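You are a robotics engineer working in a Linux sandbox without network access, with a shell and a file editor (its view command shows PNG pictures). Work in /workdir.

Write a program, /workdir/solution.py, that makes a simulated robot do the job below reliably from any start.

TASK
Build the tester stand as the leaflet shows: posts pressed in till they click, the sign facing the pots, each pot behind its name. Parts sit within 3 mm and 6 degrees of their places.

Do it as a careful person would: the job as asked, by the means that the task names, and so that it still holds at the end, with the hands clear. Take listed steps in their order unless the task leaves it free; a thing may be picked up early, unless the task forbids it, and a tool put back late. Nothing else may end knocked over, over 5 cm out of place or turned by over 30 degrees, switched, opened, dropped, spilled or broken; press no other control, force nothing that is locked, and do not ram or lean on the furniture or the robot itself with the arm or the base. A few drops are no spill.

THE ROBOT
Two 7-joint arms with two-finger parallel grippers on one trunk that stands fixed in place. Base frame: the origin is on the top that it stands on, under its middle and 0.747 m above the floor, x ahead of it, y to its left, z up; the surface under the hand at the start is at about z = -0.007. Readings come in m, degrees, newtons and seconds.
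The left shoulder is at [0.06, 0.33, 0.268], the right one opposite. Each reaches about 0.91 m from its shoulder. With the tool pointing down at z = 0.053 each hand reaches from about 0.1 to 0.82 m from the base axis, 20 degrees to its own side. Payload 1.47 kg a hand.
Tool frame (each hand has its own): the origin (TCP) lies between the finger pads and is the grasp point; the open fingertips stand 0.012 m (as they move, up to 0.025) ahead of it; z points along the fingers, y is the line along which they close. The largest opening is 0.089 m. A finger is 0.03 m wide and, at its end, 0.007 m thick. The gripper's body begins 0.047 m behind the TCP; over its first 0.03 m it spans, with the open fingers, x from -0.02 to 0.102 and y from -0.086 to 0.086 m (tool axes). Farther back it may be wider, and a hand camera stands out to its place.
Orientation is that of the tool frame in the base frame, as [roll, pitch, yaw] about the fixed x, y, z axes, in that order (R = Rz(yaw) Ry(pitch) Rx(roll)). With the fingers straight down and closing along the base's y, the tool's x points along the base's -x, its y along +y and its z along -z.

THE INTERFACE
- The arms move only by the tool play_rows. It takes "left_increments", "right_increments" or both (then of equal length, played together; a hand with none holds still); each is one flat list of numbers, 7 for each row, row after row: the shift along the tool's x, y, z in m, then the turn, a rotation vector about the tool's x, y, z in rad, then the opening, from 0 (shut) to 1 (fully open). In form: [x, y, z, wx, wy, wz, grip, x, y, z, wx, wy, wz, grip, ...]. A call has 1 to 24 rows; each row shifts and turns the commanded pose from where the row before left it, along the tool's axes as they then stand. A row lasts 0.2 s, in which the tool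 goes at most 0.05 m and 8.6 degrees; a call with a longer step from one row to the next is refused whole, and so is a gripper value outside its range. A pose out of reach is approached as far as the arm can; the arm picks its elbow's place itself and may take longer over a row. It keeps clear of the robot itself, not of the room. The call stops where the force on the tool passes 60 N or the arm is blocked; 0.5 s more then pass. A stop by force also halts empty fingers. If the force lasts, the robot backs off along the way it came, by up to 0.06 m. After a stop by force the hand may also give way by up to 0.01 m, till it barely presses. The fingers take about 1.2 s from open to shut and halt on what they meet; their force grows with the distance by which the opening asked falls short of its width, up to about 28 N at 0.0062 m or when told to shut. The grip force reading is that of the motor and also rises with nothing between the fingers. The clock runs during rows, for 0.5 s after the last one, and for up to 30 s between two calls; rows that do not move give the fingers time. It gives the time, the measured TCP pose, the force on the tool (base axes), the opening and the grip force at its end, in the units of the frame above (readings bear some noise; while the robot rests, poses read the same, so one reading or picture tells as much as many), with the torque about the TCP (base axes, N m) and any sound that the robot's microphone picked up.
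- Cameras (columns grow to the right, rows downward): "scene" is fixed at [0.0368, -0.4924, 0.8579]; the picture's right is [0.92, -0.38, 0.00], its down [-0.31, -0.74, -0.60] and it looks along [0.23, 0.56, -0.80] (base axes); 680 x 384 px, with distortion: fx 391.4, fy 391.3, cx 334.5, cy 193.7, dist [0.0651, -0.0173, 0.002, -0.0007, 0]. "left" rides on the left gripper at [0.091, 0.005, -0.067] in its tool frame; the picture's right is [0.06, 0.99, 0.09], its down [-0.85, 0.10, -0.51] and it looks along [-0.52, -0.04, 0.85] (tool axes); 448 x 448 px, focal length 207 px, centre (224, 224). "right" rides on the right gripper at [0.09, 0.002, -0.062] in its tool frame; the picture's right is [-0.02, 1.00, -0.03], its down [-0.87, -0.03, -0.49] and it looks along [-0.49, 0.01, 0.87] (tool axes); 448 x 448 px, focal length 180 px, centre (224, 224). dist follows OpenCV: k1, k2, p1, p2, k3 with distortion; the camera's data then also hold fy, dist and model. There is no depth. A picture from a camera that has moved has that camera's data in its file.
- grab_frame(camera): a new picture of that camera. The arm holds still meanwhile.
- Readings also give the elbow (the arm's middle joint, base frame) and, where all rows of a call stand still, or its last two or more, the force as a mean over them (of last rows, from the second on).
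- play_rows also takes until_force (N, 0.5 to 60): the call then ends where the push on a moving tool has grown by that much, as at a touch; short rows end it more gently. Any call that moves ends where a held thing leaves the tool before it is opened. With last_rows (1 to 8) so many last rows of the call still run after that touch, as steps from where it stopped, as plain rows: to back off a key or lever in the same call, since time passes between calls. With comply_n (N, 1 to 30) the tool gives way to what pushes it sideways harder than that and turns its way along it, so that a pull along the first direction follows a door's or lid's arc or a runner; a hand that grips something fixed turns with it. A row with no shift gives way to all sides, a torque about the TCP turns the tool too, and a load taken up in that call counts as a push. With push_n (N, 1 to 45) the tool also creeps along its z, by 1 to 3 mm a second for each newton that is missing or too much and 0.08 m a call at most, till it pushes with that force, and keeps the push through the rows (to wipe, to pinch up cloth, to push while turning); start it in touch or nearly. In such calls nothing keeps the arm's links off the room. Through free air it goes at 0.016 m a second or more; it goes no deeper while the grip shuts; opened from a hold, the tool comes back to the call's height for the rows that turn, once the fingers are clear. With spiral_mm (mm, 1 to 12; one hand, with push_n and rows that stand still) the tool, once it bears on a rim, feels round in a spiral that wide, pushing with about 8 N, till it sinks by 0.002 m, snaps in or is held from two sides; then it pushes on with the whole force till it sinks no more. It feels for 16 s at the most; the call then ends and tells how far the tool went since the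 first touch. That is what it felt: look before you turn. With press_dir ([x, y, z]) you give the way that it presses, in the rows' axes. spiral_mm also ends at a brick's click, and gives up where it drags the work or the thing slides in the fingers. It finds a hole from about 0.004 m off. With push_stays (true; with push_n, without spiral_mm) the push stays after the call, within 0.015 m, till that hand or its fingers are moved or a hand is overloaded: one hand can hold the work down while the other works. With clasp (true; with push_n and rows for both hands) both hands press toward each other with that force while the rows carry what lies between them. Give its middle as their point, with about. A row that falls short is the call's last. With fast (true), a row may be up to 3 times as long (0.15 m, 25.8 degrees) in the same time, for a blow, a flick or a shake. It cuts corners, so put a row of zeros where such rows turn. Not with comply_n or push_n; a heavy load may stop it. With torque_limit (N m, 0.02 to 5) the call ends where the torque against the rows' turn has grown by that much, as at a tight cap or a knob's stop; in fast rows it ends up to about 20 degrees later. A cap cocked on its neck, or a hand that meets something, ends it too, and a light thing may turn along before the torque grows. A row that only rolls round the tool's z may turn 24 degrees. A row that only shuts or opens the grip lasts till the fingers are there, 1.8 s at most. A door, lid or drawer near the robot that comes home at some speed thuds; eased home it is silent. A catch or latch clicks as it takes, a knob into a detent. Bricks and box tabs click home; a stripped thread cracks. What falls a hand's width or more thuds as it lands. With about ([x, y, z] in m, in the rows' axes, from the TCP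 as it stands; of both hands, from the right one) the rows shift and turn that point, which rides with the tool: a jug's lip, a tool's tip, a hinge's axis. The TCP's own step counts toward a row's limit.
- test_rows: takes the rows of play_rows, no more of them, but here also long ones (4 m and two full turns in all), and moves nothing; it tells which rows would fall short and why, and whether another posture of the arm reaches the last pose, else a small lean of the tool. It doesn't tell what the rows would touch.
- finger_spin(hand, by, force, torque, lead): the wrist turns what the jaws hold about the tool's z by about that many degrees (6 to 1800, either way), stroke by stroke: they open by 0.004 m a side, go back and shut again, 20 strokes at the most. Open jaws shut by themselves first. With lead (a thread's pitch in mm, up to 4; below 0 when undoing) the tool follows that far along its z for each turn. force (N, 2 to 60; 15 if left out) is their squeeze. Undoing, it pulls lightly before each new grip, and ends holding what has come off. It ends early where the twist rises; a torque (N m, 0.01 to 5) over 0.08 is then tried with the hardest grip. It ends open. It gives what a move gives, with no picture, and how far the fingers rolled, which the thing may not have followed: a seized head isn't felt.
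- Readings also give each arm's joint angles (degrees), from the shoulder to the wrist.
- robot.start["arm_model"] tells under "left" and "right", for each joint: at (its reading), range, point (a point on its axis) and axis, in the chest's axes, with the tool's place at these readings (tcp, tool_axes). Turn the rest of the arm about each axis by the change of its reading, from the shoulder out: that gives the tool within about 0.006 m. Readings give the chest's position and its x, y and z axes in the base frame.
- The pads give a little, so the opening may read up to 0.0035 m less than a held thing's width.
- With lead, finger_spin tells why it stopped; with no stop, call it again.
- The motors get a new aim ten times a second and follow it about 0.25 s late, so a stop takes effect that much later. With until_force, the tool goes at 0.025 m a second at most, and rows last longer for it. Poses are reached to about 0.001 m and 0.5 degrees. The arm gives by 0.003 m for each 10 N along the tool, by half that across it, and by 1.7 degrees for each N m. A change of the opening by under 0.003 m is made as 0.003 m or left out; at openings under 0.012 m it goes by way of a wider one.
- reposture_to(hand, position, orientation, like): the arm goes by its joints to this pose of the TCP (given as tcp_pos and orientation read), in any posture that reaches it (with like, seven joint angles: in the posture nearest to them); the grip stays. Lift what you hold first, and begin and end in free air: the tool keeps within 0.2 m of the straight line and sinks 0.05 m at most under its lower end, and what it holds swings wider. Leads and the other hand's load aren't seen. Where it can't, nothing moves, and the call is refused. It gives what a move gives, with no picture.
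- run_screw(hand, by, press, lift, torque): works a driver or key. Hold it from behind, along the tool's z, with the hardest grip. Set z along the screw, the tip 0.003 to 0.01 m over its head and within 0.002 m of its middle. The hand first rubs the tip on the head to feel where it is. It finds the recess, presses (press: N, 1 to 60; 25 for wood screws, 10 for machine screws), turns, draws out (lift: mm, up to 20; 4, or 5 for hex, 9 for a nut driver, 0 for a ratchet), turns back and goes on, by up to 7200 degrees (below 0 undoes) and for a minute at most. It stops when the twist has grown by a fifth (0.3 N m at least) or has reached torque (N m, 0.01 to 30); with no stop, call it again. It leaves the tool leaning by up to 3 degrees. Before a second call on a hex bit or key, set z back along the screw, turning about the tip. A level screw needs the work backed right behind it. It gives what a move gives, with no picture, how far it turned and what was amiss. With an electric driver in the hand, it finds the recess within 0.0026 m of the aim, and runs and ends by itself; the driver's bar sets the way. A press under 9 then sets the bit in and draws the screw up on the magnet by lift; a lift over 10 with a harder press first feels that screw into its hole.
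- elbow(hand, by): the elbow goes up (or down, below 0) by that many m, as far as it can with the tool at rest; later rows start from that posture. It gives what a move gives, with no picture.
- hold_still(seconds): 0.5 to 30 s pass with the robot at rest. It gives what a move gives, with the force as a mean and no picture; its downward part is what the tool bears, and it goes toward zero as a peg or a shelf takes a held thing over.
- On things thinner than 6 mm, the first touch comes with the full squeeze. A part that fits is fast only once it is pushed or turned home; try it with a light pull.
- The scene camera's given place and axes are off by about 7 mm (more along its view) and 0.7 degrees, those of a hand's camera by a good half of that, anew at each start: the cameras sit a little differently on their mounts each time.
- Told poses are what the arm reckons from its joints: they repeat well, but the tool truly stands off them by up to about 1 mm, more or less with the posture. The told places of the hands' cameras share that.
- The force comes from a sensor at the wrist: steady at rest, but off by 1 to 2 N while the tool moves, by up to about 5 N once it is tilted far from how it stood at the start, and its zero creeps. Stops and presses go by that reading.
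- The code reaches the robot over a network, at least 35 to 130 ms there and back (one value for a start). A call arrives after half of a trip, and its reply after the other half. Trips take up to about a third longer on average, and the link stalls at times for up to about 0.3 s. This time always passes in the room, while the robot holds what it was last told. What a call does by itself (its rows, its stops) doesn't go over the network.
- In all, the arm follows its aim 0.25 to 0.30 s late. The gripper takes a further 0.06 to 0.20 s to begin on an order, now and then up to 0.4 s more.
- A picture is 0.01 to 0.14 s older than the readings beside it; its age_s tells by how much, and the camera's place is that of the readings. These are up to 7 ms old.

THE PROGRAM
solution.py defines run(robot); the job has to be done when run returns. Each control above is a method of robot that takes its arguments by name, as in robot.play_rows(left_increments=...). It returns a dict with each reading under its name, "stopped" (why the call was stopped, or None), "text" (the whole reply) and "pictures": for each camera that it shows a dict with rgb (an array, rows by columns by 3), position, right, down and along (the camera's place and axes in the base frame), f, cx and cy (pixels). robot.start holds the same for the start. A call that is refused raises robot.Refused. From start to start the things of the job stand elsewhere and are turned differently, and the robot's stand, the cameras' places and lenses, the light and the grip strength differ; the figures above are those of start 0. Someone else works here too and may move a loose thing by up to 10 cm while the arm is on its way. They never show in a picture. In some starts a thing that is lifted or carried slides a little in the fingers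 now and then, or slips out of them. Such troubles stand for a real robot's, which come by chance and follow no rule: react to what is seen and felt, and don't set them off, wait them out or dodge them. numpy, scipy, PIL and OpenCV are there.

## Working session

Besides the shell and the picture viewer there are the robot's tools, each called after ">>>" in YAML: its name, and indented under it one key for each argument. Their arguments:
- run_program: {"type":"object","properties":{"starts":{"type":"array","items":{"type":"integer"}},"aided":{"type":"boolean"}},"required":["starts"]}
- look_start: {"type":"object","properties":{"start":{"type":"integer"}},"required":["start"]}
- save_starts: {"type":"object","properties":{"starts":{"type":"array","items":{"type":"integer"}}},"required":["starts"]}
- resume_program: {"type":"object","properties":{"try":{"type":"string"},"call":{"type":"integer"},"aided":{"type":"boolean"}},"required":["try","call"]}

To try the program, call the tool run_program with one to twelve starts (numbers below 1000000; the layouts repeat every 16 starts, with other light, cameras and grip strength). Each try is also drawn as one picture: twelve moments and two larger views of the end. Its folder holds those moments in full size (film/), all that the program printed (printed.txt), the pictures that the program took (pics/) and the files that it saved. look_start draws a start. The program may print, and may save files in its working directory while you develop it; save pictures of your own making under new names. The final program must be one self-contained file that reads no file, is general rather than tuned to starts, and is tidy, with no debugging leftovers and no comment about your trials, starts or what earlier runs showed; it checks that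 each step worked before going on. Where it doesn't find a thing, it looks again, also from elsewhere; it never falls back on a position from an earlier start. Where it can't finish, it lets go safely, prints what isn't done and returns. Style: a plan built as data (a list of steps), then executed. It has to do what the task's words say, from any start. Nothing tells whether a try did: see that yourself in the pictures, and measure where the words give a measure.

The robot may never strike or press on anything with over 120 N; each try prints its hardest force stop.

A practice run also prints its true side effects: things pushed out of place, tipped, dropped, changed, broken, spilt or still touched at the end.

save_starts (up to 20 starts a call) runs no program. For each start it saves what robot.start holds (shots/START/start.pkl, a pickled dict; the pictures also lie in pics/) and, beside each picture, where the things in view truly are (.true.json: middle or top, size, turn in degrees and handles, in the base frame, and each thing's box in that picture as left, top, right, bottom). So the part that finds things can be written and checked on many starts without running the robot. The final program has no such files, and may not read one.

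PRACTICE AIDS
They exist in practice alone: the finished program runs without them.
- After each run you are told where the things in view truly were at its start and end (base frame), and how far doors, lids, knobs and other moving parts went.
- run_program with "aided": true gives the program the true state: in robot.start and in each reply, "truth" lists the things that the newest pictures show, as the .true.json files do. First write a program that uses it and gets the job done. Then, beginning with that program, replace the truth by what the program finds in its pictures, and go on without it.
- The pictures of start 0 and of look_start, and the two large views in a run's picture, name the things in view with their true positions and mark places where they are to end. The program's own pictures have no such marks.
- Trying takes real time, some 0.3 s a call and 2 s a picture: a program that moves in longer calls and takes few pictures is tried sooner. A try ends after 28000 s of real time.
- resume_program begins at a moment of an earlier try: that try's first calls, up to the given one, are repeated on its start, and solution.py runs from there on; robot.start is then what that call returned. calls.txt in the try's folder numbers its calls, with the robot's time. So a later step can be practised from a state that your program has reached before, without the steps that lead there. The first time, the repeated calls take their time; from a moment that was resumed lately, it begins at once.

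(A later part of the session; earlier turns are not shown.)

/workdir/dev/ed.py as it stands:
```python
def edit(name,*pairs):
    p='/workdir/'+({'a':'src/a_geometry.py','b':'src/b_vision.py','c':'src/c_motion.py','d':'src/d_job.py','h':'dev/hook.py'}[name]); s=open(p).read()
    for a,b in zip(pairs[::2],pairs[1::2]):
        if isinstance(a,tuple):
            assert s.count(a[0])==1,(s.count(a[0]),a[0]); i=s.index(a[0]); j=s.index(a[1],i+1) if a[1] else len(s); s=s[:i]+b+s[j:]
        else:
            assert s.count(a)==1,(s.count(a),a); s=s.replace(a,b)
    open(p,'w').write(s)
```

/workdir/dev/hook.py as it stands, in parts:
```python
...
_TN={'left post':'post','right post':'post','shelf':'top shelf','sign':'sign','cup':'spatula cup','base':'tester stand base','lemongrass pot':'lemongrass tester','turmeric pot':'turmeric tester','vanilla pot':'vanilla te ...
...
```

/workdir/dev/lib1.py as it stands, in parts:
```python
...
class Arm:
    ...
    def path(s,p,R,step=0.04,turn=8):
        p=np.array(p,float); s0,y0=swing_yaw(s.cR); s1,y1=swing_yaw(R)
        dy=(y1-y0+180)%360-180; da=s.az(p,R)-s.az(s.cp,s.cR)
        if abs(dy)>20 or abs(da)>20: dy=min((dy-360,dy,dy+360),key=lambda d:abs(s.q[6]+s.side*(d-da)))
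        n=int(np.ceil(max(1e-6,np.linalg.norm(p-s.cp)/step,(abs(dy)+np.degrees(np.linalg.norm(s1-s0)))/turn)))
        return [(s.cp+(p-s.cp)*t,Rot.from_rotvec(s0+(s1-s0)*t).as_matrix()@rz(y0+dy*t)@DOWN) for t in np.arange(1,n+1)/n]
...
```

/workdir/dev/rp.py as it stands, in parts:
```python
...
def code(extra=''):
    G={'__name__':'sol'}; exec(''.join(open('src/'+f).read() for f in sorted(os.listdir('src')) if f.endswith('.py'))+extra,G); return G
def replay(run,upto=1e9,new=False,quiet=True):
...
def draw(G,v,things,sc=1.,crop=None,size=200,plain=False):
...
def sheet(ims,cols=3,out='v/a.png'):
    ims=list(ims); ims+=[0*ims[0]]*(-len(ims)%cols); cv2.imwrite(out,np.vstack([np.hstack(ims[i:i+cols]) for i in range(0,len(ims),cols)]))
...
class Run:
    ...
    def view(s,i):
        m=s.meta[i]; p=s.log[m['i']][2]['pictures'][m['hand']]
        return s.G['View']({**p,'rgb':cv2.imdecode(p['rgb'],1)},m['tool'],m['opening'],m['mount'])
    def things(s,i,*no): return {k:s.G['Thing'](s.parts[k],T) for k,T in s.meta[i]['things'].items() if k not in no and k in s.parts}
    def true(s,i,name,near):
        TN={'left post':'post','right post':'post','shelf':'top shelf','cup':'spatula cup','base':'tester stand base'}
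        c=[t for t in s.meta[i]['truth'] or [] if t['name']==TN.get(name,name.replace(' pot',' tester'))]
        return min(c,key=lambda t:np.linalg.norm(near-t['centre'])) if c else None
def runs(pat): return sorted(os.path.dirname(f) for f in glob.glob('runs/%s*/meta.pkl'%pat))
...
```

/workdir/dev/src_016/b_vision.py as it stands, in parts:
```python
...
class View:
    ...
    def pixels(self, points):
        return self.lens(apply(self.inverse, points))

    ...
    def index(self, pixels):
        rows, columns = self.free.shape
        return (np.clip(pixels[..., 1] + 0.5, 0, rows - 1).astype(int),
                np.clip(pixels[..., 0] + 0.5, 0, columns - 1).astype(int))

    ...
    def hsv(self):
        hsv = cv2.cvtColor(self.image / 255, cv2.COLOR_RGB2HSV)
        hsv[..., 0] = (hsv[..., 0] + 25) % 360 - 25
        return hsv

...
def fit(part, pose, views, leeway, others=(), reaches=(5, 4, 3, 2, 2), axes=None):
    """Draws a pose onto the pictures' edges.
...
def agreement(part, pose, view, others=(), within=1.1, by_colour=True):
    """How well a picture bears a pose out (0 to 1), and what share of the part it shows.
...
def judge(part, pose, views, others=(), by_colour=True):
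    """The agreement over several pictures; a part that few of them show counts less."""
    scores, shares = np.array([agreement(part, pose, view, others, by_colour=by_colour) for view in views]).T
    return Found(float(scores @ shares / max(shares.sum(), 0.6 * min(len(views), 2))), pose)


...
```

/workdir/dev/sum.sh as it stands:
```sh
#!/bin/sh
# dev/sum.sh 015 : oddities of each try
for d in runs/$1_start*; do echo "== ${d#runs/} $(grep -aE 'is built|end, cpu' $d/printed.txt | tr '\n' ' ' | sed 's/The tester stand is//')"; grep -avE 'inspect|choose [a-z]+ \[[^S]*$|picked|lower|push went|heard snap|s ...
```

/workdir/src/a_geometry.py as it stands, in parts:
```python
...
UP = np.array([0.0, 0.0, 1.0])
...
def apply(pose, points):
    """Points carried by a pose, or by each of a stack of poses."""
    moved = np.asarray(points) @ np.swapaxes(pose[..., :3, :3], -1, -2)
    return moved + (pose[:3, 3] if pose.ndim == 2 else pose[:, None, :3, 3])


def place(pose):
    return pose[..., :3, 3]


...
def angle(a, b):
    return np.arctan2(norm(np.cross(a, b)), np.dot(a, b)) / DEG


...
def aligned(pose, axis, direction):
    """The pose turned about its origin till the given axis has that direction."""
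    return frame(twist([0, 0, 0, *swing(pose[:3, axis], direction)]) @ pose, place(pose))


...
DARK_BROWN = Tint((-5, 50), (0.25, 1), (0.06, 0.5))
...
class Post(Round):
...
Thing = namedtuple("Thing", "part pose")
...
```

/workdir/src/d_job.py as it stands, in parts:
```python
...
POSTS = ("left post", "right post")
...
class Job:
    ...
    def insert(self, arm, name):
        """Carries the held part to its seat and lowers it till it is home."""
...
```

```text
truly, at the start (base frame, m): top shelf middle [0.226, 0.347, 0.015], turned -91.0 degrees; sign middle [0.329, 0.344, 0.037], turned 89.0 degrees; spatula cup middle [0.228, -0.279, 0.019], turned 27.0 degrees; lemongrass tester middle [0.234, -0.159, 0.017], turned -157.0 degrees; turmeric tester middle [0.335, -0.279, 0.017], turned -73.0 degrees; vanilla tester middle [0.244, -0.219, 0.017], turned -23.0 degrees; post middle [0.328, -0.156, 0.037], turned -180.0 degrees; post middle [0.327, -0.217, 0.037], turned -90.0 degrees; tester stand leaflet middle [0.509, 0.046, 0.118], turned -97.0 degrees; ribbon reel middle [0.533, -0.345, 0.008], turned -129.0 degrees; tester pot tray middle [0.271, -0.217, 0.003], turned -90.0 degrees; tester stand base middle [0.247, 0.059, 0.002], turned -91.0 degrees; card pack middle [0.6, -0.248, 0.009], turned -121.0 degrees; twine spool middle [0.65, -0.441, 0.037], turned -63.0 degrees; tester board tray middle [0.273, 0.346, 0.003], turned -91.0 degrees; mailer bundle middle [0.6, 0.423, 0.016], turned -90.0 degrees
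truly, at the end (base frame, m): top shelf middle [0.29, 0.058, 0.063], turned -91.0 degrees; sign middle [0.29, 0.087, 0.094], turned -92.0 degrees; spatula cup middle [0.289, 0.01, 0.069], turned -69.0 degrees; lemongrass tester middle [0.223, 0.13, 0.018], turned -77.0 degrees; turmeric tester middle [0.222, 0.059, 0.018], turned 94.0 degrees; vanilla tester middle [0.221, -0.011, 0.018], turned 117.0 degrees; post middle [0.287, -0.031, 0.034], turned -166.0 degrees; post middle [0.291, 0.147, 0.034], turned -72.0 degrees
                                                                                                                                                                                                                                                                                                                                                                                                                                                                                                                                                                                                                                                                                                                                                                                                                                                                                                                                                                                                                                                                                                                                                                                                                                                                                                                                                                                                                                                                                                                                                                                                                                                                                                                                                                                                                                                                                                                                          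                                                                                                                                                                                                                                                                                                                                                                                                                                                                                                                                                                                                                                                        .

start 24: the program ran to its end; ended at 661 s after 483 calls; force stops 0; side effects: none; picture: runs/016_start24/film.png
truly, at the start (base frame, m): top shelf middle [0.223, 0.44, 0.014], turned 155.0 degrees; sign middle [0.383, 0.392, 0.043], turned 85.0 degrees; spatula cup middle [0.221, -0.097, 0.025], turned 116.0 degrees; lemongrass tester middle [0.23, -0.248, 0.022], turned 25.0 degrees; turmeric tester middle [0.235, -0.171, 0.022], turned 123.0 degrees; vanilla tester middle [0.333, -0.227, 0.022], turned 76.0 degrees; post middle [0.351, -0.107, 0.043], turned 27.0 degrees; post middle [0.347, -0.172, 0.043], turned -93.0 degrees; tester pot tray middle [0.287, -0.169, 0.008], turned -93.0 degrees; tester stand leaflet middle [0.54, 0.083, 0.141], turned -94.0 degrees; tester stand base middle [0.269, 0.101, 0.006], turned -93.0 degrees; tester board tray middle [0.323, 0.397, 0.006], turned -95.0 degrees; card pack middle [0.618, -0.234, 0.013], turned -119.0 degrees; ribbon reel middle [0.567, -0.336, 0.01], turned -95.0 degrees
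truly, at the end (base frame, m): top shelf middle [0.316, 0.101, 0.072], turned -92.0 degrees; sign middle [0.318, 0.131, 0.105], turned -92.0 degrees; spatula cup middle [0.314, 0.049, 0.078], turned -125.0 degrees; lemongrass tester middle [0.247, 0.179, 0.023], turned 166.0 degrees; turmeric tester middle [0.245, 0.104, 0.023], turned -101.0 degrees; vanilla tester middle [0.241, 0.028, 0.023], turned -127.0 degrees; post middle [0.32, 0.196, 0.04], turned 58.0 degrees; post middle [0.312, 0.004, 0.04], turned -73.0 degrees
                                                                                                                                                                                                                                                                                                                                                                                                                                                                                                                                                                                                                                                                                                                                                                                                                                                                                                                                                                                                                                                                                                                                                                                                                                                                                                                                                                                                                                                                                                                                                                                                                                                                                                                                                                                                                                                                                                                                         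                                                                                                                                                                                                                                                                                                                                                                                                                                                                                                                                                                                                                                                         .

start 26: the program ran to its end; ended at 866 s after 612 calls; force stops 0; side effects: none; picture: runs/016_start26/film.png
truly, at the start (base frame, m): top shelf middle [0.157, 0.533, 0.014], turned -34.0 degrees; sign middle [0.29, 0.491, 0.039], turned 95.0 degrees; spatula cup middle [0.238, -0.008, 0.02], turned -18.0 degrees; lemongrass tester middle [0.253, -0.156, 0.017], turned 105.0 degrees; turmeric tester middle [0.233, -0.088, 0.017], turned -58.0 degrees; vanilla tester middle [0.368, -0.112, 0.017], turned -105.0 degrees; post middle [0.349, -0.018, 0.008], turned 105.0 degrees; post middle [0.352, -0.058, 0.039], turned -80.0 degrees; tester stand leaflet middle [0.514, 0.25, 0.131], turned -85.0 degrees; mailer bundle middle [0.56, 0.629, 0.013], turned -83.0 degrees; card pack middle [0.629, -0.049, 0.007], turned -77.0 degrees; tester board tray middle [0.227, 0.485, 0.001], turned -85.0 degrees; tester pot tray middle [0.29, -0.069, 0.002], turned -80.0 degrees; ribbon reel middle [0.593, -0.18, 0.004], turned -31.0 degrees; tester stand base middle [0.234, 0.198, 0.0], turned -85.0 degrees; twine spool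 middle [0.688, -0.25, 0.031], turned -60.0 degrees
truly, at the end (base frame, m): top shelf middle [0.281, 0.202, 0.069], turned -85.0 degrees; sign middle [0.278, 0.234, 0.104], turned -85.0 degrees; spatula cup middle [0.286, 0.148, 0.076], turned -118.0 degrees; lemongrass tester middle [0.199, 0.274, 0.018], turned 65.0 degrees; turmeric tester middle [0.206, 0.194, 0.018], turned 68.0 degrees; vanilla tester middle [0.213, 0.116, 0.018], turned 52.0 degrees; post middle [0.272, 0.301, 0.036], turned -27.0 degrees; tester board tray middle [0.227, 0.485, 0.001], turned -85.0 degrees
                                                                                                                                                                                                                                                                                                                                                                                                                                                                                                                                                                                                                                                                                                                                                                                                                                                                                                                                                                                                                                                                                                                                                                                                                                                                                                                                                                                                                                                                                                                                                                                                                                                                                                                                                                                                                                                                         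                                                                                                                                                                                                                                                                                                                                                                                                                                                                                                                                                                                                                                                                                                                         .

start 28: the program ran to its end; ended at 649 s after 468 calls; force stops 0; side effects: none; picture: runs/016_start28/film.png
truly, at the start (base frame, m): top shelf middle [0.268, 0.36, 0.013], turned 103.0 degrees; sign middle [0.391, 0.283, 0.034], turned 86.0 degrees; spatula cup middle [0.253, -0.175, 0.017], turned 135.0 degrees; lemongrass tester middle [0.264, -0.257, 0.015], turned -104.0 degrees; turmeric tester middle [0.256, -0.315, 0.015], turned 49.0 degrees; vanilla tester middle [0.319, -0.334, 0.015], turned 145.0 degrees; post middle [0.334, -0.219, 0.029], turned -56.0 degrees; post middle [0.377, -0.246, 0.01], turned 134.0 degrees; tester stand leaflet middle [0.538, -0.013, 0.125], turned -93.0 degrees; card pack middle [0.645, -0.339, 0.008], turned -130.0 degrees; ribbon reel middle [0.59, -0.441, 0.005], turned -56.0 degrees; tester pot tray middle [0.295, -0.256, 0.001], turned -98.0 degrees; tester stand base middle [0.284, -0.008, 0.0], turned -93.0 degrees; twine spool middle [0.66, -0.522, 0.031], turned -75.0 degrees; tester board tray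 middle [0.335, 0.286, 0.0], turned -94.0 degrees
truly, at the end (base frame, m): top shelf middle [0.325, -0.011, 0.06], turned -93.0 degrees; sign middle [0.327, 0.017, 0.091], turned -93.0 degrees; spatula cup middle [0.323, -0.059, 0.066], turned 36.0 degrees; lemongrass tester middle [0.263, 0.062, 0.016], turned 10.0 degrees; turmeric tester middle [0.259, -0.008, 0.016], turned -164.0 degrees; post middle [0.33, 0.077, 0.031], turned -21.0 degrees; post middle [0.321, -0.1, 0.031], turned 146.0 degrees
                                                                                                                                                                                                                                                                                                                                                                                                                                                                                                                                                                                                                                                                                                                                                                                                                                                                                                                                                                                                                                                                                                                                                                                                                                                                                                                                                                                                                                                                                                                                                                                                                                                                                                                                                                                                                                                                                                                                                          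                                                                                                                                                                                                                                                                                                                                                                                                                                                                                                                                                                                                                                        .

start 29: the program ran to its end; ended at 617 s after 471 calls; force stops 0; side effects: none; picture: runs/016_start29/film.png
truly, at the start (base frame, m): top shelf middle [0.27, 0.278, 0.015], turned -96.0 degrees; sign middle [0.375, 0.266, 0.037], turned -96.0 degrees; spatula cup middle [0.231, -0.22, 0.02], turned 61.0 degrees; lemongrass tester middle [0.235, -0.335, 0.017], turned -137.0 degrees; turmeric tester middle [0.215, -0.285, 0.017], turned 152.0 degrees; vanilla tester middle [0.304, -0.366, 0.017], turned 29.0 degrees; post middle [0.325, -0.224, 0.037], turned 151.0 degrees; post middle [0.318, -0.285, 0.037], turned -96.0 degrees; tester stand leaflet middle [0.523, -0.022, 0.131], turned -97.0 degrees; ribbon reel middle [0.526, -0.454, 0.007], turned -115.0 degrees; twine spool middle [0.613, -0.568, 0.037], turned -95.0 degrees; tester stand base middle [0.266, -0.01, 0.002], turned -96.0 degrees; card pack middle [0.598, -0.327, 0.01], turned -99.0 degrees; tester board tray middle [0.318, 0.273, 0.003], turned -96.0 degrees; tester pot tray middle [0.261, -0.279, 0.004], turned -96.0 degrees; mailer bundle middle [0.673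, 0.346, 0.015], turned -94.0 degrees
truly, at the end (base frame, m): top shelf middle [0.307, -0.018, 0.064], turned -96.0 degrees; sign middle [0.31, 0.01, 0.096], turned -96.0 degrees; spatula cup middle [0.302, -0.068, 0.07], turned -62.0 degrees; lemongrass tester middle [0.246, 0.061, 0.018], turned 57.0 degrees; turmeric tester middle [0.238, -0.01, 0.018], turned -57.0 degrees; vanilla tester middle [0.231, -0.081, 0.018], turned -154.0 degrees; post middle [0.316, 0.073, 0.035], turned 166.0 degrees; post middle [0.298, -0.108, 0.035], turned -60.0 degrees
                                                                                                                                                                                                                                                                                                                                                                                                                                                                                                                                                                                                                                                                                                                                                                                                                                                                                                                                                                                                                                                                                                                                                                                                                                                                                                                                                                                                                                                                                                                                                                                                                                                                                                                                                                                                                                                                                                 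                                                                                                                                                                                                                                                                                                                                                                                                                                                                                                                                                                                                                                                                                                 .

start 33: the program ran to its end; ended at 718 s after 501 calls; force stops 0; side effects: none; picture: runs/016_start33/film.png
truly, at the start (base frame, m): top shelf middle [0.145, 0.48, 0.013], turned -169.0 degrees; sign middle [0.307, 0.431, 0.037], turned 97.0 degrees; spatula cup middle [0.362, -0.192, 0.019], turned 146.0 degrees; lemongrass tester middle [0.3, -0.188, 0.016], turned 59.0 degrees; turmeric tester middle [0.279, -0.058, 0.016], turned -64.0 degrees; vanilla tester middle [0.282, -0.133, 0.016], turned -33.0 degrees; post middle [0.343, -0.053, 0.007], turned -117.0 degrees; post middle [0.378, -0.115, 0.037], turned -84.0 degrees; tester pot tray middle [0.318, -0.121, 0.002], turned -84.0 degrees; tester stand leaflet middle [0.506, 0.186, 0.126], turned -85.0 degrees; card pack middle [0.664, -0.138, 0.007], turned -97.0 degrees; ribbon reel middle [0.625, -0.245, 0.005], turned -95.0 degrees; tester stand base middle [0.26, 0.137, 0.0], turned -83.0 degrees; tester board tray middle [0.247, 0.425, 0.001], turned -83.0 degrees; twine spool middle [0.73, -0.328, 0.031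], turned -74.0 degrees
truly, at the end (base frame, m): top shelf middle [0.307, 0.142, 0.066], turned -83.0 degrees; sign middle [0.304, 0.172, 0.099], turned -83.0 degrees; spatula cup middle [0.313, 0.09, 0.072], turned 40.0 degrees; lemongrass tester middle [0.226, 0.21, 0.017], turned 174.0 degrees; turmeric tester middle [0.234, 0.134, 0.017], turned 132.0 degrees; vanilla tester middle [0.242, 0.059, 0.017], turned 113.0 degrees; post middle [0.317, 0.048, 0.034], turned 101.0 degrees; post middle [0.295, 0.238, 0.034], turned -57.0 degrees; tester board tray middle [0.247, 0.425, 0.001], turned -83.0 degrees
                                                                                                                                                                                                                                                                                                                                                                                                                                                                                                                                                                                                                                                                                                                                                                                                                                                                                                                                                                                                                                                                                                                                                                                                                                                                                                                                                                                                                                                                                                                                                                                                                                                                                                                                                                                                                                             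                                                                                                                                                                                                                                                                                                                                                                                                                                                                                                                                                                                                                                                                                                                                                     .

start 39: the program ran to its end; ended at 686 s after 512 calls; force stops 0; side effects: none; picture: runs/016_start39/film.png
truly, at the start (base frame, m): top shelf middle [0.241, 0.44, 0.014], turned -150.0 degrees; sign middle [0.39, 0.368, 0.035], turned 84.0 degrees; spatula cup middle [0.268, -0.113, 0.019], turned 22.0 degrees; lemongrass tester middle [0.257, -0.171, 0.017], turned -97.0 degrees; turmeric tester middle [0.252, -0.255, 0.017], turned -150.0 degrees; vanilla tester middle [0.333, -0.238, 0.017], turned -121.0 degrees; post middle [0.334, -0.107, 0.032], turned -120.0 degrees; post middle [0.381, -0.169, 0.01], turned -179.0 degrees; tester stand leaflet middle [0.552, 0.045, 0.124], turned -91.0 degrees; tester board tray middle [0.319, 0.38, 0.002], turned -96.0 degrees; tester pot tray middle [0.296, -0.18, 0.003], turned -94.0 degrees; tester stand base middle [0.273, 0.086, 0.002], turned -94.0 degrees; card pack middle [0.619, -0.249, 0.01], turned -109.0 degrees; ribbon reel middle [0.56, -0.343, 0.008], turned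 -123.0 degrees; twine spool middle [0.582, -0.445, 0.039], turned -68.0 degrees; mailer bundle middle [0.632, 0.439, 0.015], turned -78.0 degrees
truly, at the end (base frame, m): top shelf middle [0.317, 0.082, 0.064], turned -94.0 degrees; sign middle [0.319, 0.111, 0.095], turned -94.0 degrees; spatula cup middle [0.313, 0.032, 0.07], turned 170.0 degrees; lemongrass tester middle [0.253, 0.159, 0.018], turned 41.0 degrees; turmeric tester middle [0.249, 0.088, 0.018], turned 6.0 degrees; vanilla tester middle [0.243, 0.015, 0.018], turned 30.0 degrees; post middle [0.324, 0.173, 0.034], turned -97.0 degrees; post middle [0.31, -0.008, 0.034], turned 118.0 degrees
                                                                                                                                                                                                                                                                                                                                                                                                                                                                                                                                                                                                                                                                                                                                                                                                                                                                                                                                                                                                                                                                                                                                                                                                                                                                                                                                                                                                                                                                                                                                                                                                                                                                                                                                                                                          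                                                                                                                                                                                                                                                                                                                                                                                                                                                                                                                                                                                                                                                                                                                                                                                                        .
```

```bash
cd /workdir && cp -r src dev/src_016 && dev/sum.sh 016 12
```

```text
== 016_start10  built. 531|750 end, cpu 71 views 120 rss 310 
134|188  choose right [377.8 -11.9 27.3] yaw 10 tilt 0 cost 2.3 open 39 STOPOVER [278.2 201.1 20.6] yaw 0.0 tilt 90.0
173|273 REFUSED reposture_to it found no way there; nothing moved
246|367   hold v55+1 slid [0.2 -0.0 -5.1] 2.0 ERR [-0.1 0.5 -0.6] ttilt 2 mytilt 2.0
298|432   hold v67+1 slid [-0.1 -0.0 1.4] 0.4 ERR [-0.0 -0.0 -0.2] ttilt 0 mytilt 0.1
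356|512   hold v79+1 slid [-2.6 -2.2 -4.4] 9.0 ERR [0.7 0.1 -0.7] ttilt 10 mytilt 9.0
Traceback (most recent call last):
  File "solution.py", line 1804, in run
    try: _run(_Tap(robot)); _final(_Tap(robot))
                            ~~~~~~^^^^^^^^^^^^^
  File "solution.py", line 1793, in _final
    b=[t for t in T if t['name']==_TN['base']][0]; B=frame(j.things['base'].pose,b['centre']); k=j.parts['base'].k; bad=[]; worst=0
      ~~~~~~~~~~~~~~~~~~~~~~~~~~~~~~~~~~~~~~~~^^^
== 016_start11  built. 475|677 end, cpu 43 views 119 rss 308 
255|358   hold v60+1 slid [0.8 0.0 0.7] 0.1 ERR [0.1 -0.8 -0.2] ttilt 0 mytilt 0.2
the vanilla pot seems to have moved; looking again
425|606   LOST vanilla pot v104
Traceback (most recent call last):
  File "solution.py", line 1804, in run
    try: _run(_Tap(robot)); _final(_Tap(robot))
                            ~~~~~~^^^^^^^^^^^^^
  File "solution.py", line 1793, in _final
    b=[t for t in T if t['name']==_TN['base']][0]; B=frame(j.things['base'].pose,b['centre']); k=j.parts['base'].k; bad=[]; worst=0
      ~~~~~~~~~~~~~~~~~~~~~~~~~~~~~~~~~~~~~~~~^^^
IndexError: list index out of range
== 016_start19  built. 497|665 end, cpu 54 views 123 rss 333 
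106|137   hold v29+1 slid [1.1 -0.6 2.0] 3.5 ERR [0.4 1.8 0.7] ttilt 2 mytilt 3.6
270|355   hold v63+1 slid [-1.4 -0.0 -2.6] 0.0 ERR [-0.1 1.7 1.4] ttilt 0 mytilt 0.0
329|437   hold v75+1 slid [-2.2 -2.6 0.5] 11.3 ERR [-1.3 2.0 -0.7] ttilt 10 mytilt 11.2
the lemongrass pot seems to have moved; looking again
368|492   LOST lemongrass pot v86
Traceback (most recent call last):
  File "solution.py", line 1804, in run
    try: _run(_Tap(robot)); _final(_Tap(robot))
                            ~~~~~~^^^^^^^^^^^^^
  File "solution.py", line 1793, in _final
    b=[t for t in T if t['name']==_TN['base']][0]; B=frame(j.things['base'].pose,b['centre']); k=j.parts['base'].k; bad=[]; worst=0
      ~~~~~~~~~~~~~~~~~~~~~~~~~~~~~~~~~~~~~~~~^^^
== 016_start22  built. 423|569 end, cpu 41 views 112 rss 309 
233|310   hold v60+1 slid [0.0 0.0 1.0] 0.6 ERR [0.1 0.8 -0.5] ttilt 0 mytilt 0.6
Traceback (most recent call last):
  File "solution.py", line 1804, in run
    try: _run(_Tap(robot)); _final(_Tap(robot))
                            ~~~~~~^^^^^^^^^^^^^
  File "solution.py", line 1793, in _final
    b=[t for t in T if t['name']==_TN['base']][0]; B=frame(j.things['base'].pose,b['centre']); k=j.parts['base'].k; bad=[]; worst=0
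      ~~~~~~~~~~~~~~~~~~~~~~~~~~~~~~~~~~~~~~~~^^^
IndexError: list index out of range
== 016_start24  built. 483|661 end, cpu 41 views 116 rss 309 
161|220   hold v40+1 slid [0.3 -0.3 0.6] 0.7 ERR [0.3 0.6 1.0] ttilt 0 mytilt 0.5
270|368   hold v63+1 slid [-1.1 0.0 -0.1] 0.0 ERR [-0.5 1.0 0.1] ttilt 0 mytilt 0.1
331|455   hold v75+1 slid [0.9 0.2 1.3] 10.1 ERR [0.2 0.3 0.6] ttilt 10 mytilt 10.2
Traceback (most recent call last):
  File "solution.py", line 1804, in run
    try: _run(_Tap(robot)); _final(_Tap(robot))
                            ~~~~~~^^^^^^^^^^^^^
  File "solution.py", line 1793, in _final
    b=[t for t in T if t['name']==_TN['base']][0]; B=frame(j.things['base'].pose,b['centre']); k=j.parts['base'].k; bad=[]; worst=0
      ~~~~~~~~~~~~~~~~~~~~~~~~~~~~~~~~~~~~~~~~^^^
IndexError: list index out of range
== 016_start26  built. 607|866 end, cpu 77 views 138 rss 312 
101|142   hold v27+1 slid [0.2 -0.3 -2.1] 1.4 ERR [-0.1 0.3 -1.5] ttilt 0 mytilt 1.3
110|151   hold v30+1 slid [-0.0 0.0 -0.1] 0.7 ERR [0.1 -0.1 -1.1] ttilt 1 mytilt 0.7
152|214  choose right [373.2 -14.7 28.2] yaw 11 tilt 10 cost 4.5 open 39 STOPOVER [277.3 201.2 19.7] yaw 0.0 tilt 90.0
191|296 REFUSED reposture_to it found no way there; nothing moved
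the left arm stopped: stopped in row 5 (left hand): the held thing left the tool; looking again
288|422   hold v68+1 slid [-0.2 -0.0 -5.2] 2.7 ERR [-0.9 1.1 0.6] ttilt 3 mytilt 2.7
342|492   hold v80+1 slid [1.7 0.0 0.3] 0.3 ERR [-1.1 -0.9 1.6] ttilt 0 mytilt 0.3
the lemongrass pot seems to have moved; looking again
491|705   hold v108+1 slid [0.1 0.0 5.9] 1.6 ERR [-1.3 -0.3 1.4] ttilt 2 mytilt 1.6
534|766 REFUSED reposture_to it found no way there; nothing moved
535|770 REFUSED reposture_to it found no way there; nothing moved
the left arm stopped: it fell short
== 016_start28  built. 468|649 end, cpu 60 views 120 rss 308 
144|207   hold v38+1 slid [-0.6 0.0 -0.9] 1.0 ERR [-1.2 0.7 -0.0] ttilt 179 mytilt 1.1
250|351   hold v61+1 slid [0.8 0.0 1.4] 0.2 ERR [0.0 -0.1 -0.1] ttilt 0 mytilt 0.3
the turmeric pot seems to have moved; looking again
378|528   LOST turmeric pot v94
Traceback (most recent call last):
  File "solution.py", line 1804, in run
    try: _run(_Tap(robot)); _final(_Tap(robot))
                            ~~~~~~^^^^^^^^^^^^^
  File "solution.py", line 1793, in _final
    b=[t for t in T if t['name']==_TN['base']][0]; B=frame(j.things['base'].pose,b['centre']); k=j.parts['base'].k; bad=[]; worst=0
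      ~~~~~~~~~~~~~~~~~~~~~~~~~~~~~~~~~~~~~~~~^^^
IndexError: list index out of range
== 016_start29  built. 471|617 end, cpu 42 views 115 rss 309 
175|225   hold v40+1 slid [1.0 -0.8 1.1] 0.5 ERR [0.9 0.2 -0.6] ttilt 2 mytilt 0.5
277|360   hold v63+1 slid [0.5 -0.0 0.4] 0.0 ERR [-0.8 -0.1 -1.2] ttilt 0 mytilt 0.1
Traceback (most recent call last):
  File "solution.py", line 1804, in run
    try: _run(_Tap(robot)); _final(_Tap(robot))
                            ~~~~~~^^^^^^^^^^^^^
  File "solution.py", line 1793, in _final
    b=[t for t in T if t['name']==_TN['base']][0]; B=frame(j.things['base'].pose,b['centre']); k=j.parts['base'].k; bad=[]; worst=0
      ~~~~~~~~~~~~~~~~~~~~~~~~~~~~~~~~~~~~~~~~^^^
IndexError: list index out of range
== 016_start33  built. 501|718 end, cpu 68 views 126 rss 309 
110|148   hold v29+1 slid [0.4 -0.6 0.8] 0.1 ERR [0.3 0.6 0.6] ttilt 2 mytilt 0.2
133|187   LOST right post v36
156|234   hold v41+1 slid [10.4 0.0 -0.2] 10.3 ERR [0.2 0.1 -0.2] ttilt 10 mytilt 10.2
the left arm stopped: stopped in row 4 (left hand): the held thing left the tool; looking again
254|372   hold v62+1 slid [0.2 -0.0 -5.1] 2.3 ERR [0.2 -0.4 -0.9] ttilt 2 mytilt 2.4
306|439   hold v74+1 slid [0.6 0.0 1.1] 0.1 ERR [0.8 -1.1 -0.1] ttilt 0 mytilt 0.1
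Traceback (most recent call last):
  File "solution.py", line 1804, in run
    try: _run(_Tap(robot)); _final(_Tap(robot))
                            ~~~~~~^^^^^^^^^^^^^
  File "solution.py", line 1793, in _final
    b=[t for t in T if t['name']==_TN['base']][0]; B=frame(j.things['base'].pose,b['centre']); k=j.parts['base'].k; bad=[]; worst=0
== 016_start39  built. 512|686 end, cpu 53 views 124 rss 316 
72|92 survey right missing ['right post']
159|216   hold v38+1 slid [0.6 0.0 -0.2] 4.2 ERR [-0.9 0.7 0.4] ttilt 176 mytilt 4.2
the left arm stopped: stopped (left hand): the held thing left the tool; looking again
296|396   hold v70+1 slid [-0.3 -0.0 -0.1] 0.3 ERR [-0.0 0.4 0.2] ttilt 0 mytilt 0.4
391|526   hold v93+1 slid [-0.2 1.4 8.3] 2.3 ERR [0.9 0.5 0.1] ttilt 1 mytilt 2.3
481|644   hold v116+1 slid [0.4 1.9 3.2] 4.1 ERR [0.5 0.2 0.3] ttilt 3 mytilt 4.2
Traceback (most recent call last):
  File "solution.py", line 1804, in run
    try: _run(_Tap(robot)); _final(_Tap(robot))
                            ~~~~~~^^^^^^^^^^^^^
  File "solution.py", line 1793, in _final
    b=[t for t in T if t['name']==_TN['base']][0]; B=frame(j.things['base'].pose,b['centre']); k=j.parts['base'].k; bad=[]; worst=0
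== 016_start5  built. 517|752 end, cpu 70 views 129 rss 308 
92|145   heard thud
the right arm stopped: stopped (right hand): the held thing left the tool; looking again
119|194 REFUSED reposture_to it found no way there; nothing moved
280|420   hold v69+1 slid [0.2 -0.0 -3.1] 0.0 ERR [0.5 -0.5 -1.1] ttilt 0 mytilt 0.2
289|429   hold v72+1 slid [0.1 -0.0 0.1] 0.4 ERR [0.6 -0.9 -0.2] ttilt 0 mytilt 0.4
349|516   hold v84+1 slid [0.3 0.8 -11.6] 4.6 ERR [1.6 -5.5 1.4] ttilt 9 mytilt 4.5
358|525   hold v87+1 slid [-2.2 -5.9 -2.8] 3.6 ERR [-1.4 1.1 -0.5] ttilt 4 mytilt 3.3
448|653   hold v110+1 slid [-0.4 0.6 -4.2] 0.5 ERR [0.1 -0.2 -0.2] ttilt 1 mytilt 0.4
Traceback (most recent call last):
  File "solution.py", line 1804, in run
    try: _run(_Tap(robot)); _final(_Tap(robot))
                            ~~~~~~^^^^^^^^^^^^^
== 016_start7  built. 529|724 end, cpu 74 views 140 rss 315 
73|91 survey right missing ['right post']
175|248 REFUSED reposture_to it found no way there; nothing moved
the right arm stopped: it fell short; looking from there
221|320   hold v65+1 slid [0.5 -0.0 0.5] 2.1 ERR [-0.1 1.0 1.0] ttilt 177 mytilt 2.1
332|461   hold v88+1 slid [0.6 0.0 0.3] 0.5 ERR [-0.1 -0.8 0.1] ttilt 0 mytilt 0.6
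Traceback (most recent call last):
  File "solution.py", line 1804, in run
    try: _run(_Tap(robot)); _final(_Tap(robot))
                            ~~~~~~^^^^^^^^^^^^^
  File "solution.py", line 1793, in _final
    b=[t for t in T if t['name']==_TN['base']][0]; B=frame(j.things['base'].pose,b['centre']); k=j.parts['base'].k; bad=[]; worst=0
      ~~~~~~~~~~~~~~~~~~~~~~~~~~~~~~~~~~~~~~~~^^^
```

```bash
cd /workdir && export OPENBLAS_NUM_THREADS=1 && python3 - <<'E'
import sys; sys.path.insert(0,'dev')
from ed import edit
edit('h',"T=robot.grab_frame(camera='scene').get('truth'); j=_S['job']","T=sum([l[2].get('truth') or [] for l in _LOG if l[0]=='grab_frame'][-3:],[]); j=_S['job']",
"    if not T or not j.parts: return","    if not any(t['name']==_TN['base'] for t in T) or not j.parts: return")
E
cat > dev/sum.sh <<'E'
#!/bin/sh
# dev/sum.sh 015 : oddities of each try
for d in runs/$1_start*; do echo "== ${d#runs/} $(grep -aE 'is built|end, cpu|FINAL' $d/printed.txt | tr '\n' ' ' | sed -E 's/The tester stand is//; s/[0-9]+\|[0-9]+ FINAL//; s/end, cpu.*//')"; grep -avE 'FINAL|inspect|choose [a-z]+ \[[^S]*$|picked|lower|push went|heard snap|ERR \[-?[01]\.. -?[01]\.. -?[01]\..\].*mytilt|missing \[\]|calibrated|host True|is built|end, cpu|^\.|^ *$|Not done|holder|stopped stopped' $d/printed.txt | sed -E 's/hold (v[0-9+]+) .* slid/hold \1 slid/; s/; the commanded pose is now the measured one//; s/tyaw [-0-9.]+ //; s/it found no way.*//; s/the (left|right) arm stopped: stopped//' | grep -av 'slid.*[0-9]  mytilt' | cut -c1-140 | head -${2:-14}; done
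E
grep -aE "right post|REFUSED|short" runs/016_start7/printed.txt runs/016_start39/printed.txt runs/016_start33/printed.txt | cut -c9-170
python3 - <<'E'
import sys; sys.path.insert(0,'dev')
from rp import *
G=code(); globals().update({k:v for k,v in G.items() if k not in('__name__','run')})
ims=[]
for d,vs in (('016_7',(17,18,19)),('016_33',(34,35,36))):
    r=Run(G,d); i0=[i for i,m in enumerate(r.meta) if m['name']=='right post' and m['load'] is not None][0]; T=r.meta[i0-1]['things']['right post']; p=r.parts['right post']
    for i in vs:
        v=r.view(i); ims.append(draw(G,v,[Thing(p,T)],4,place(T),150)); o=list(r.things(i0-1,'right post').values())
        print(d,i,agreement(p,T,v,o),agreement(p,T,v,o,by_colour=False)[0], v.hsv[v.index(v.pixels(apply(T,p.skin)))].T*[[1],[100],[100]])
sheet(ims,3)
E
```

```text
_start7/printed.txt:73|91 survey right missing ['right post']
_start7/printed.txt:175|248 REFUSED reposture_to it found no way there; nothing moved
_start7/printed.txt:the right arm stopped: it fell short; looking from there
_start7/printed.txt:196|282 inspect right post v60 [380.0 -169.6 11.1] yaw 77.6 tilt 90.0 q0.55 ERR [-1.0 0.4 1.1] tyaw -178.0 ttilt 95
_start7/printed.txt:241|346 inspect right post v69 OFF [0.5 0.4 1.5] yaw 50.3 tilt 0.0 q0.92 
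_start39/printed.txt:72|92 survey right missing ['right post']
_start39/printed.txt:134|178 inspect right post v33 [381.0 -169.2 11.0] yaw 78.8 tilt 90.0 q0.61 ERR [0.0 -0.2 1.0] tyaw -179.0 ttilt 94
_start39/printed.txt:179|243 inspect right post v42 OFF [-0.1 0.3 2.0] yaw 50.3 tilt 0.0 q0.90 ERR [-0.0 -0.3 0.6] tyaw 118.0 ttilt 180
_start33/printed.txt:133|187   LOST right post v36
_start33/printed.txt:133|187 inspect right post v36 [332.3 -52.1 7.7] yaw 84.0 tilt 90.0 q0.74 ERR [0.3 0.9 0.7] tyaw 174.0 ttilt 90
_start33/printed.txt:175|261 inspect right post v45 OFF [-0.1 -0.5 0.9] yaw 60.4 tilt 0.0 q0.95 ERR [0.5 0.0 -1.1] tyaw 101.0 ttilt 0
016_7 17 (0.4428165853023529, np.float64(0.9477611940298507)) 0.4428165853023529 [[21.2 20.8 20.5 20.8 21. ]
 [49.8 53.8 50.3 50.5 48.7]
 [29.3 24.3 31.2 27.4 31.3]]
016_7 18 (0.5196088552474976, np.float64(1.0)) 0.5196088552474976 [[21.2 21.3 22.3 21.6 22.1]
 [52.2 52.3 50.7 51.5 51. ]
 [32.3 27.9 37.9 29.6 34.1]]
016_7 19 (0.7777819037437439, np.float64(1.0)) 0.7777819037437439 [[21.9 21.3 21.5 21.4 22.2]
 [51.6 53.  50.8 52.8 50.5]
 [30.8 24.7 35.5 29.1 33.2]]
016_33 34 (0.732243001461029, np.float64(1.0)) 0.732243001461029 [[21.4 22.2 20.2 21.3 20.8]
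 [47.5 45.5 46.1 47.2 46.1]
 [31.4 27.4 33.3 28.6 32.3]]
016_33 35 (0.7535545229911804, np.float64(1.0)) 0.7535545229911804 [[22.4 21.  22.1 21.2 21.2]
 [47.1 47.8 44.9 47.1 45.3]
 [29.1 19.4 36.3 23.  32.7]]
016_33 36 (0.7317948341369629, np.float64(1.0)) 0.7317948341369629 [[21.5 21.2 21.8 23.  22.9]
 [45.3 45.5 44.6 46.7 44.7]
 [35.1 30.1 40.2 33.2 39.2]]
```

View /workdir/v/a.png

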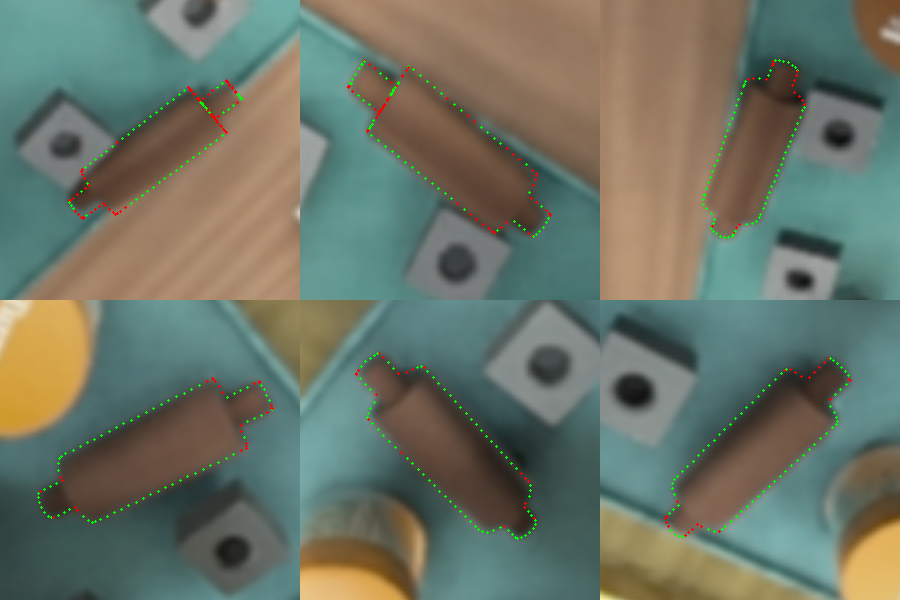

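```bash
cd /workdir && export OPENBLAS_NUM_THREADS=1 && cat > dev/u7.py <<'E'
import sys; sys.path.insert(0,'dev')
from rp import *
G=code(); globals().update({k:v for k,v in G.items() if k not in('__name__','run')})
for d in runs('01'):
    r=Run(G,d); p=r.parts['right post']
    for i0 in [i for i,m in enumerate(r.meta) if m['name'] in POSTS and m['load'] is not None and r.meta[i-1]['load'] is None and r.meta[i-1]['hand']==m['hand']]:
        n=r.meta[i0]['name']; T=r.meta[i0-1]['things'][n]
        if abs(T[2,2])>.5: continue
        vs=[r.view(i) for i in range(i0-5,i0-2)]; o=list(r.things(i0-1,n).values())
        L=fit(p,aligned(T,2,T[:3,2]*(1,1,0)),vs,(8,8,8,.01,.01,8),o,(4,3,2)); K=fit(p,T,vs,(8,8,8,4,4,8),o,(4,3,3,2,2)); t=r.true(i0-3,n,place(T))
        print(d[5:],i0,'level %.2f tilted %.2f'%(judge(p,L,vs,o).score,judge(p,K,vs,o).score),'nocol %.2f'%judge(p,K,vs,o,False).score,'w1.6 %.2f'%np.mean([agreement(p,K,v,o,1.6)[0] for v in vs]),'tilt %.1f'%abs(angle(K[:3,2],UP)-90),t and abs(t['tilt']-90))
E
python3 dev/u7.py
```

```text
012_start3 42 level 0.78 tilted 0.79 nocol 0.79 w1.6 0.80 tilt 0.7 0
015_start1 36 level 0.72 tilted 0.74 nocol 0.74 w1.6 0.76 tilt 0.6 0
015_start10 51 level 0.71 tilted 0.70 nocol 0.70 w1.6 0.72 tilt 0.9 0
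015_start10 57 level 0.74 tilted 0.74 nocol 0.74 w1.6 0.77 tilt 0.2 0
015_start12 36 level 0.55 tilted 0.71 nocol 0.71 w1.6 0.74 tilt 9.2 9
015_start7 37 level 0.55 tilted 0.62 nocol 0.62 w1.6 0.67 tilt 4.8 5
016_start10 36 level 0.71 tilted 0.70 nocol 0.70 w1.6 0.72 tilt 1.3 0
016_start10 42 level 0.74 tilted 0.74 nocol 0.74 w1.6 0.76 tilt 0.3 0
016_start19 39 level 0.79 tilted 0.80 nocol 0.80 w1.6 0.80 tilt 0.4 0
016_start26 40 level 0.63 tilted 0.62 nocol 0.62 w1.6 0.72 tilt 0.2 0
016_start26 46 level 0.77 tilted 0.76 nocol 0.76 w1.6 0.80 tilt 0.3 0
016_start28 36 level 0.55 tilted 0.70 nocol 0.70 w1.6 0.73 tilt 8.7 9
016_start33 39 level 0.73 tilted 0.73 nocol 0.73 w1.6 0.75 tilt 0.7 0
016_start39 36 level 0.61 tilted 0.65 nocol 0.65 w1.6 0.71 tilt 5.0 4
016_start5 34 level 0.72 tilted 0.71 nocol 0.71 w1.6 0.74 tilt 0.6 0
016_start7 63 level 0.54 tilted 0.63 nocol 0.63 w1.6 0.66 tilt 3.4 5
```

```bash
cd /workdir && export OPENBLAS_NUM_THREADS=1 && cat > dev/u8.py <<'E'
import sys; sys.path.insert(0,'dev')
from rp import *
G=code(); globals().update({k:v for k,v in G.items() if k not in('__name__','run')})
D=[]
for d in runs('016'):
    r=Run(G,d)
    for i0 in [i for i,m in enumerate(r.meta) if m['name'] in POSTS and m['load'] is not None and r.meta[i-1]['load'] is None and r.meta[i-1]['hand']==m['hand']]:
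        n=r.meta[i0]['name']; T=r.meta[i0-1]['things'][n]
        D.append((r.scale,T,[r.view(i) for i in range(i0-5,i0-2)],list(r.things(i0-1,n).values())))
def ev(x):
    a,b,c,e=x; Post.sections=((-a,-b,c),(-b,b,e),(b,a,c)); S=[]
    for k,T,vs,o in D:
        p=Post(k,DARK_BROWN); S.append(judge(p,fit(p,T,vs,(8,8,8,4,4,8),o,(3,2,2)),vs,o).score)
    S=np.array(S); ly=np.array([abs(T[2,2])<.5 for _,T,_,_ in D]); print(x,'lying %.3f min %.2f standing %.3f min %.2f'%(S[ly].mean(),S[ly].min(),S[~ly].mean(),S[~ly].min()))
for x in ((35.7,24.5,4.3,10.7),(35,24.5,4.3,10.7),(35.7,24.5,3.8,10.7),(35.7,24.5,4.8,10.7),(35.7,24,4.3,10.7),(35.7,25,4.3,10.7),(35.7,24.5,4.3,10.4)): ev(x)
E
python3 dev/u8.py
```

```text
(35.7, 24.5, 4.3, 10.7) lying 0.704 min 0.61 standing 0.799 min 0.68
(35, 24.5, 4.3, 10.7) lying 0.723 min 0.64 standing 0.802 min 0.67
(35.7, 24.5, 3.8, 10.7) lying 0.690 min 0.58 standing 0.802 min 0.68
(35.7, 24.5, 4.8, 10.7) lying 0.700 min 0.63 standing 0.789 min 0.68
(35.7, 24, 4.3, 10.7) lying 0.709 min 0.63 standing 0.798 min 0.68
(35.7, 25, 4.3, 10.7) lying 0.706 min 0.63 standing 0.795 min 0.66
(35.7, 24.5, 4.3, 10.4) lying 0.717 min 0.63 standing 0.811 min 0.70
```

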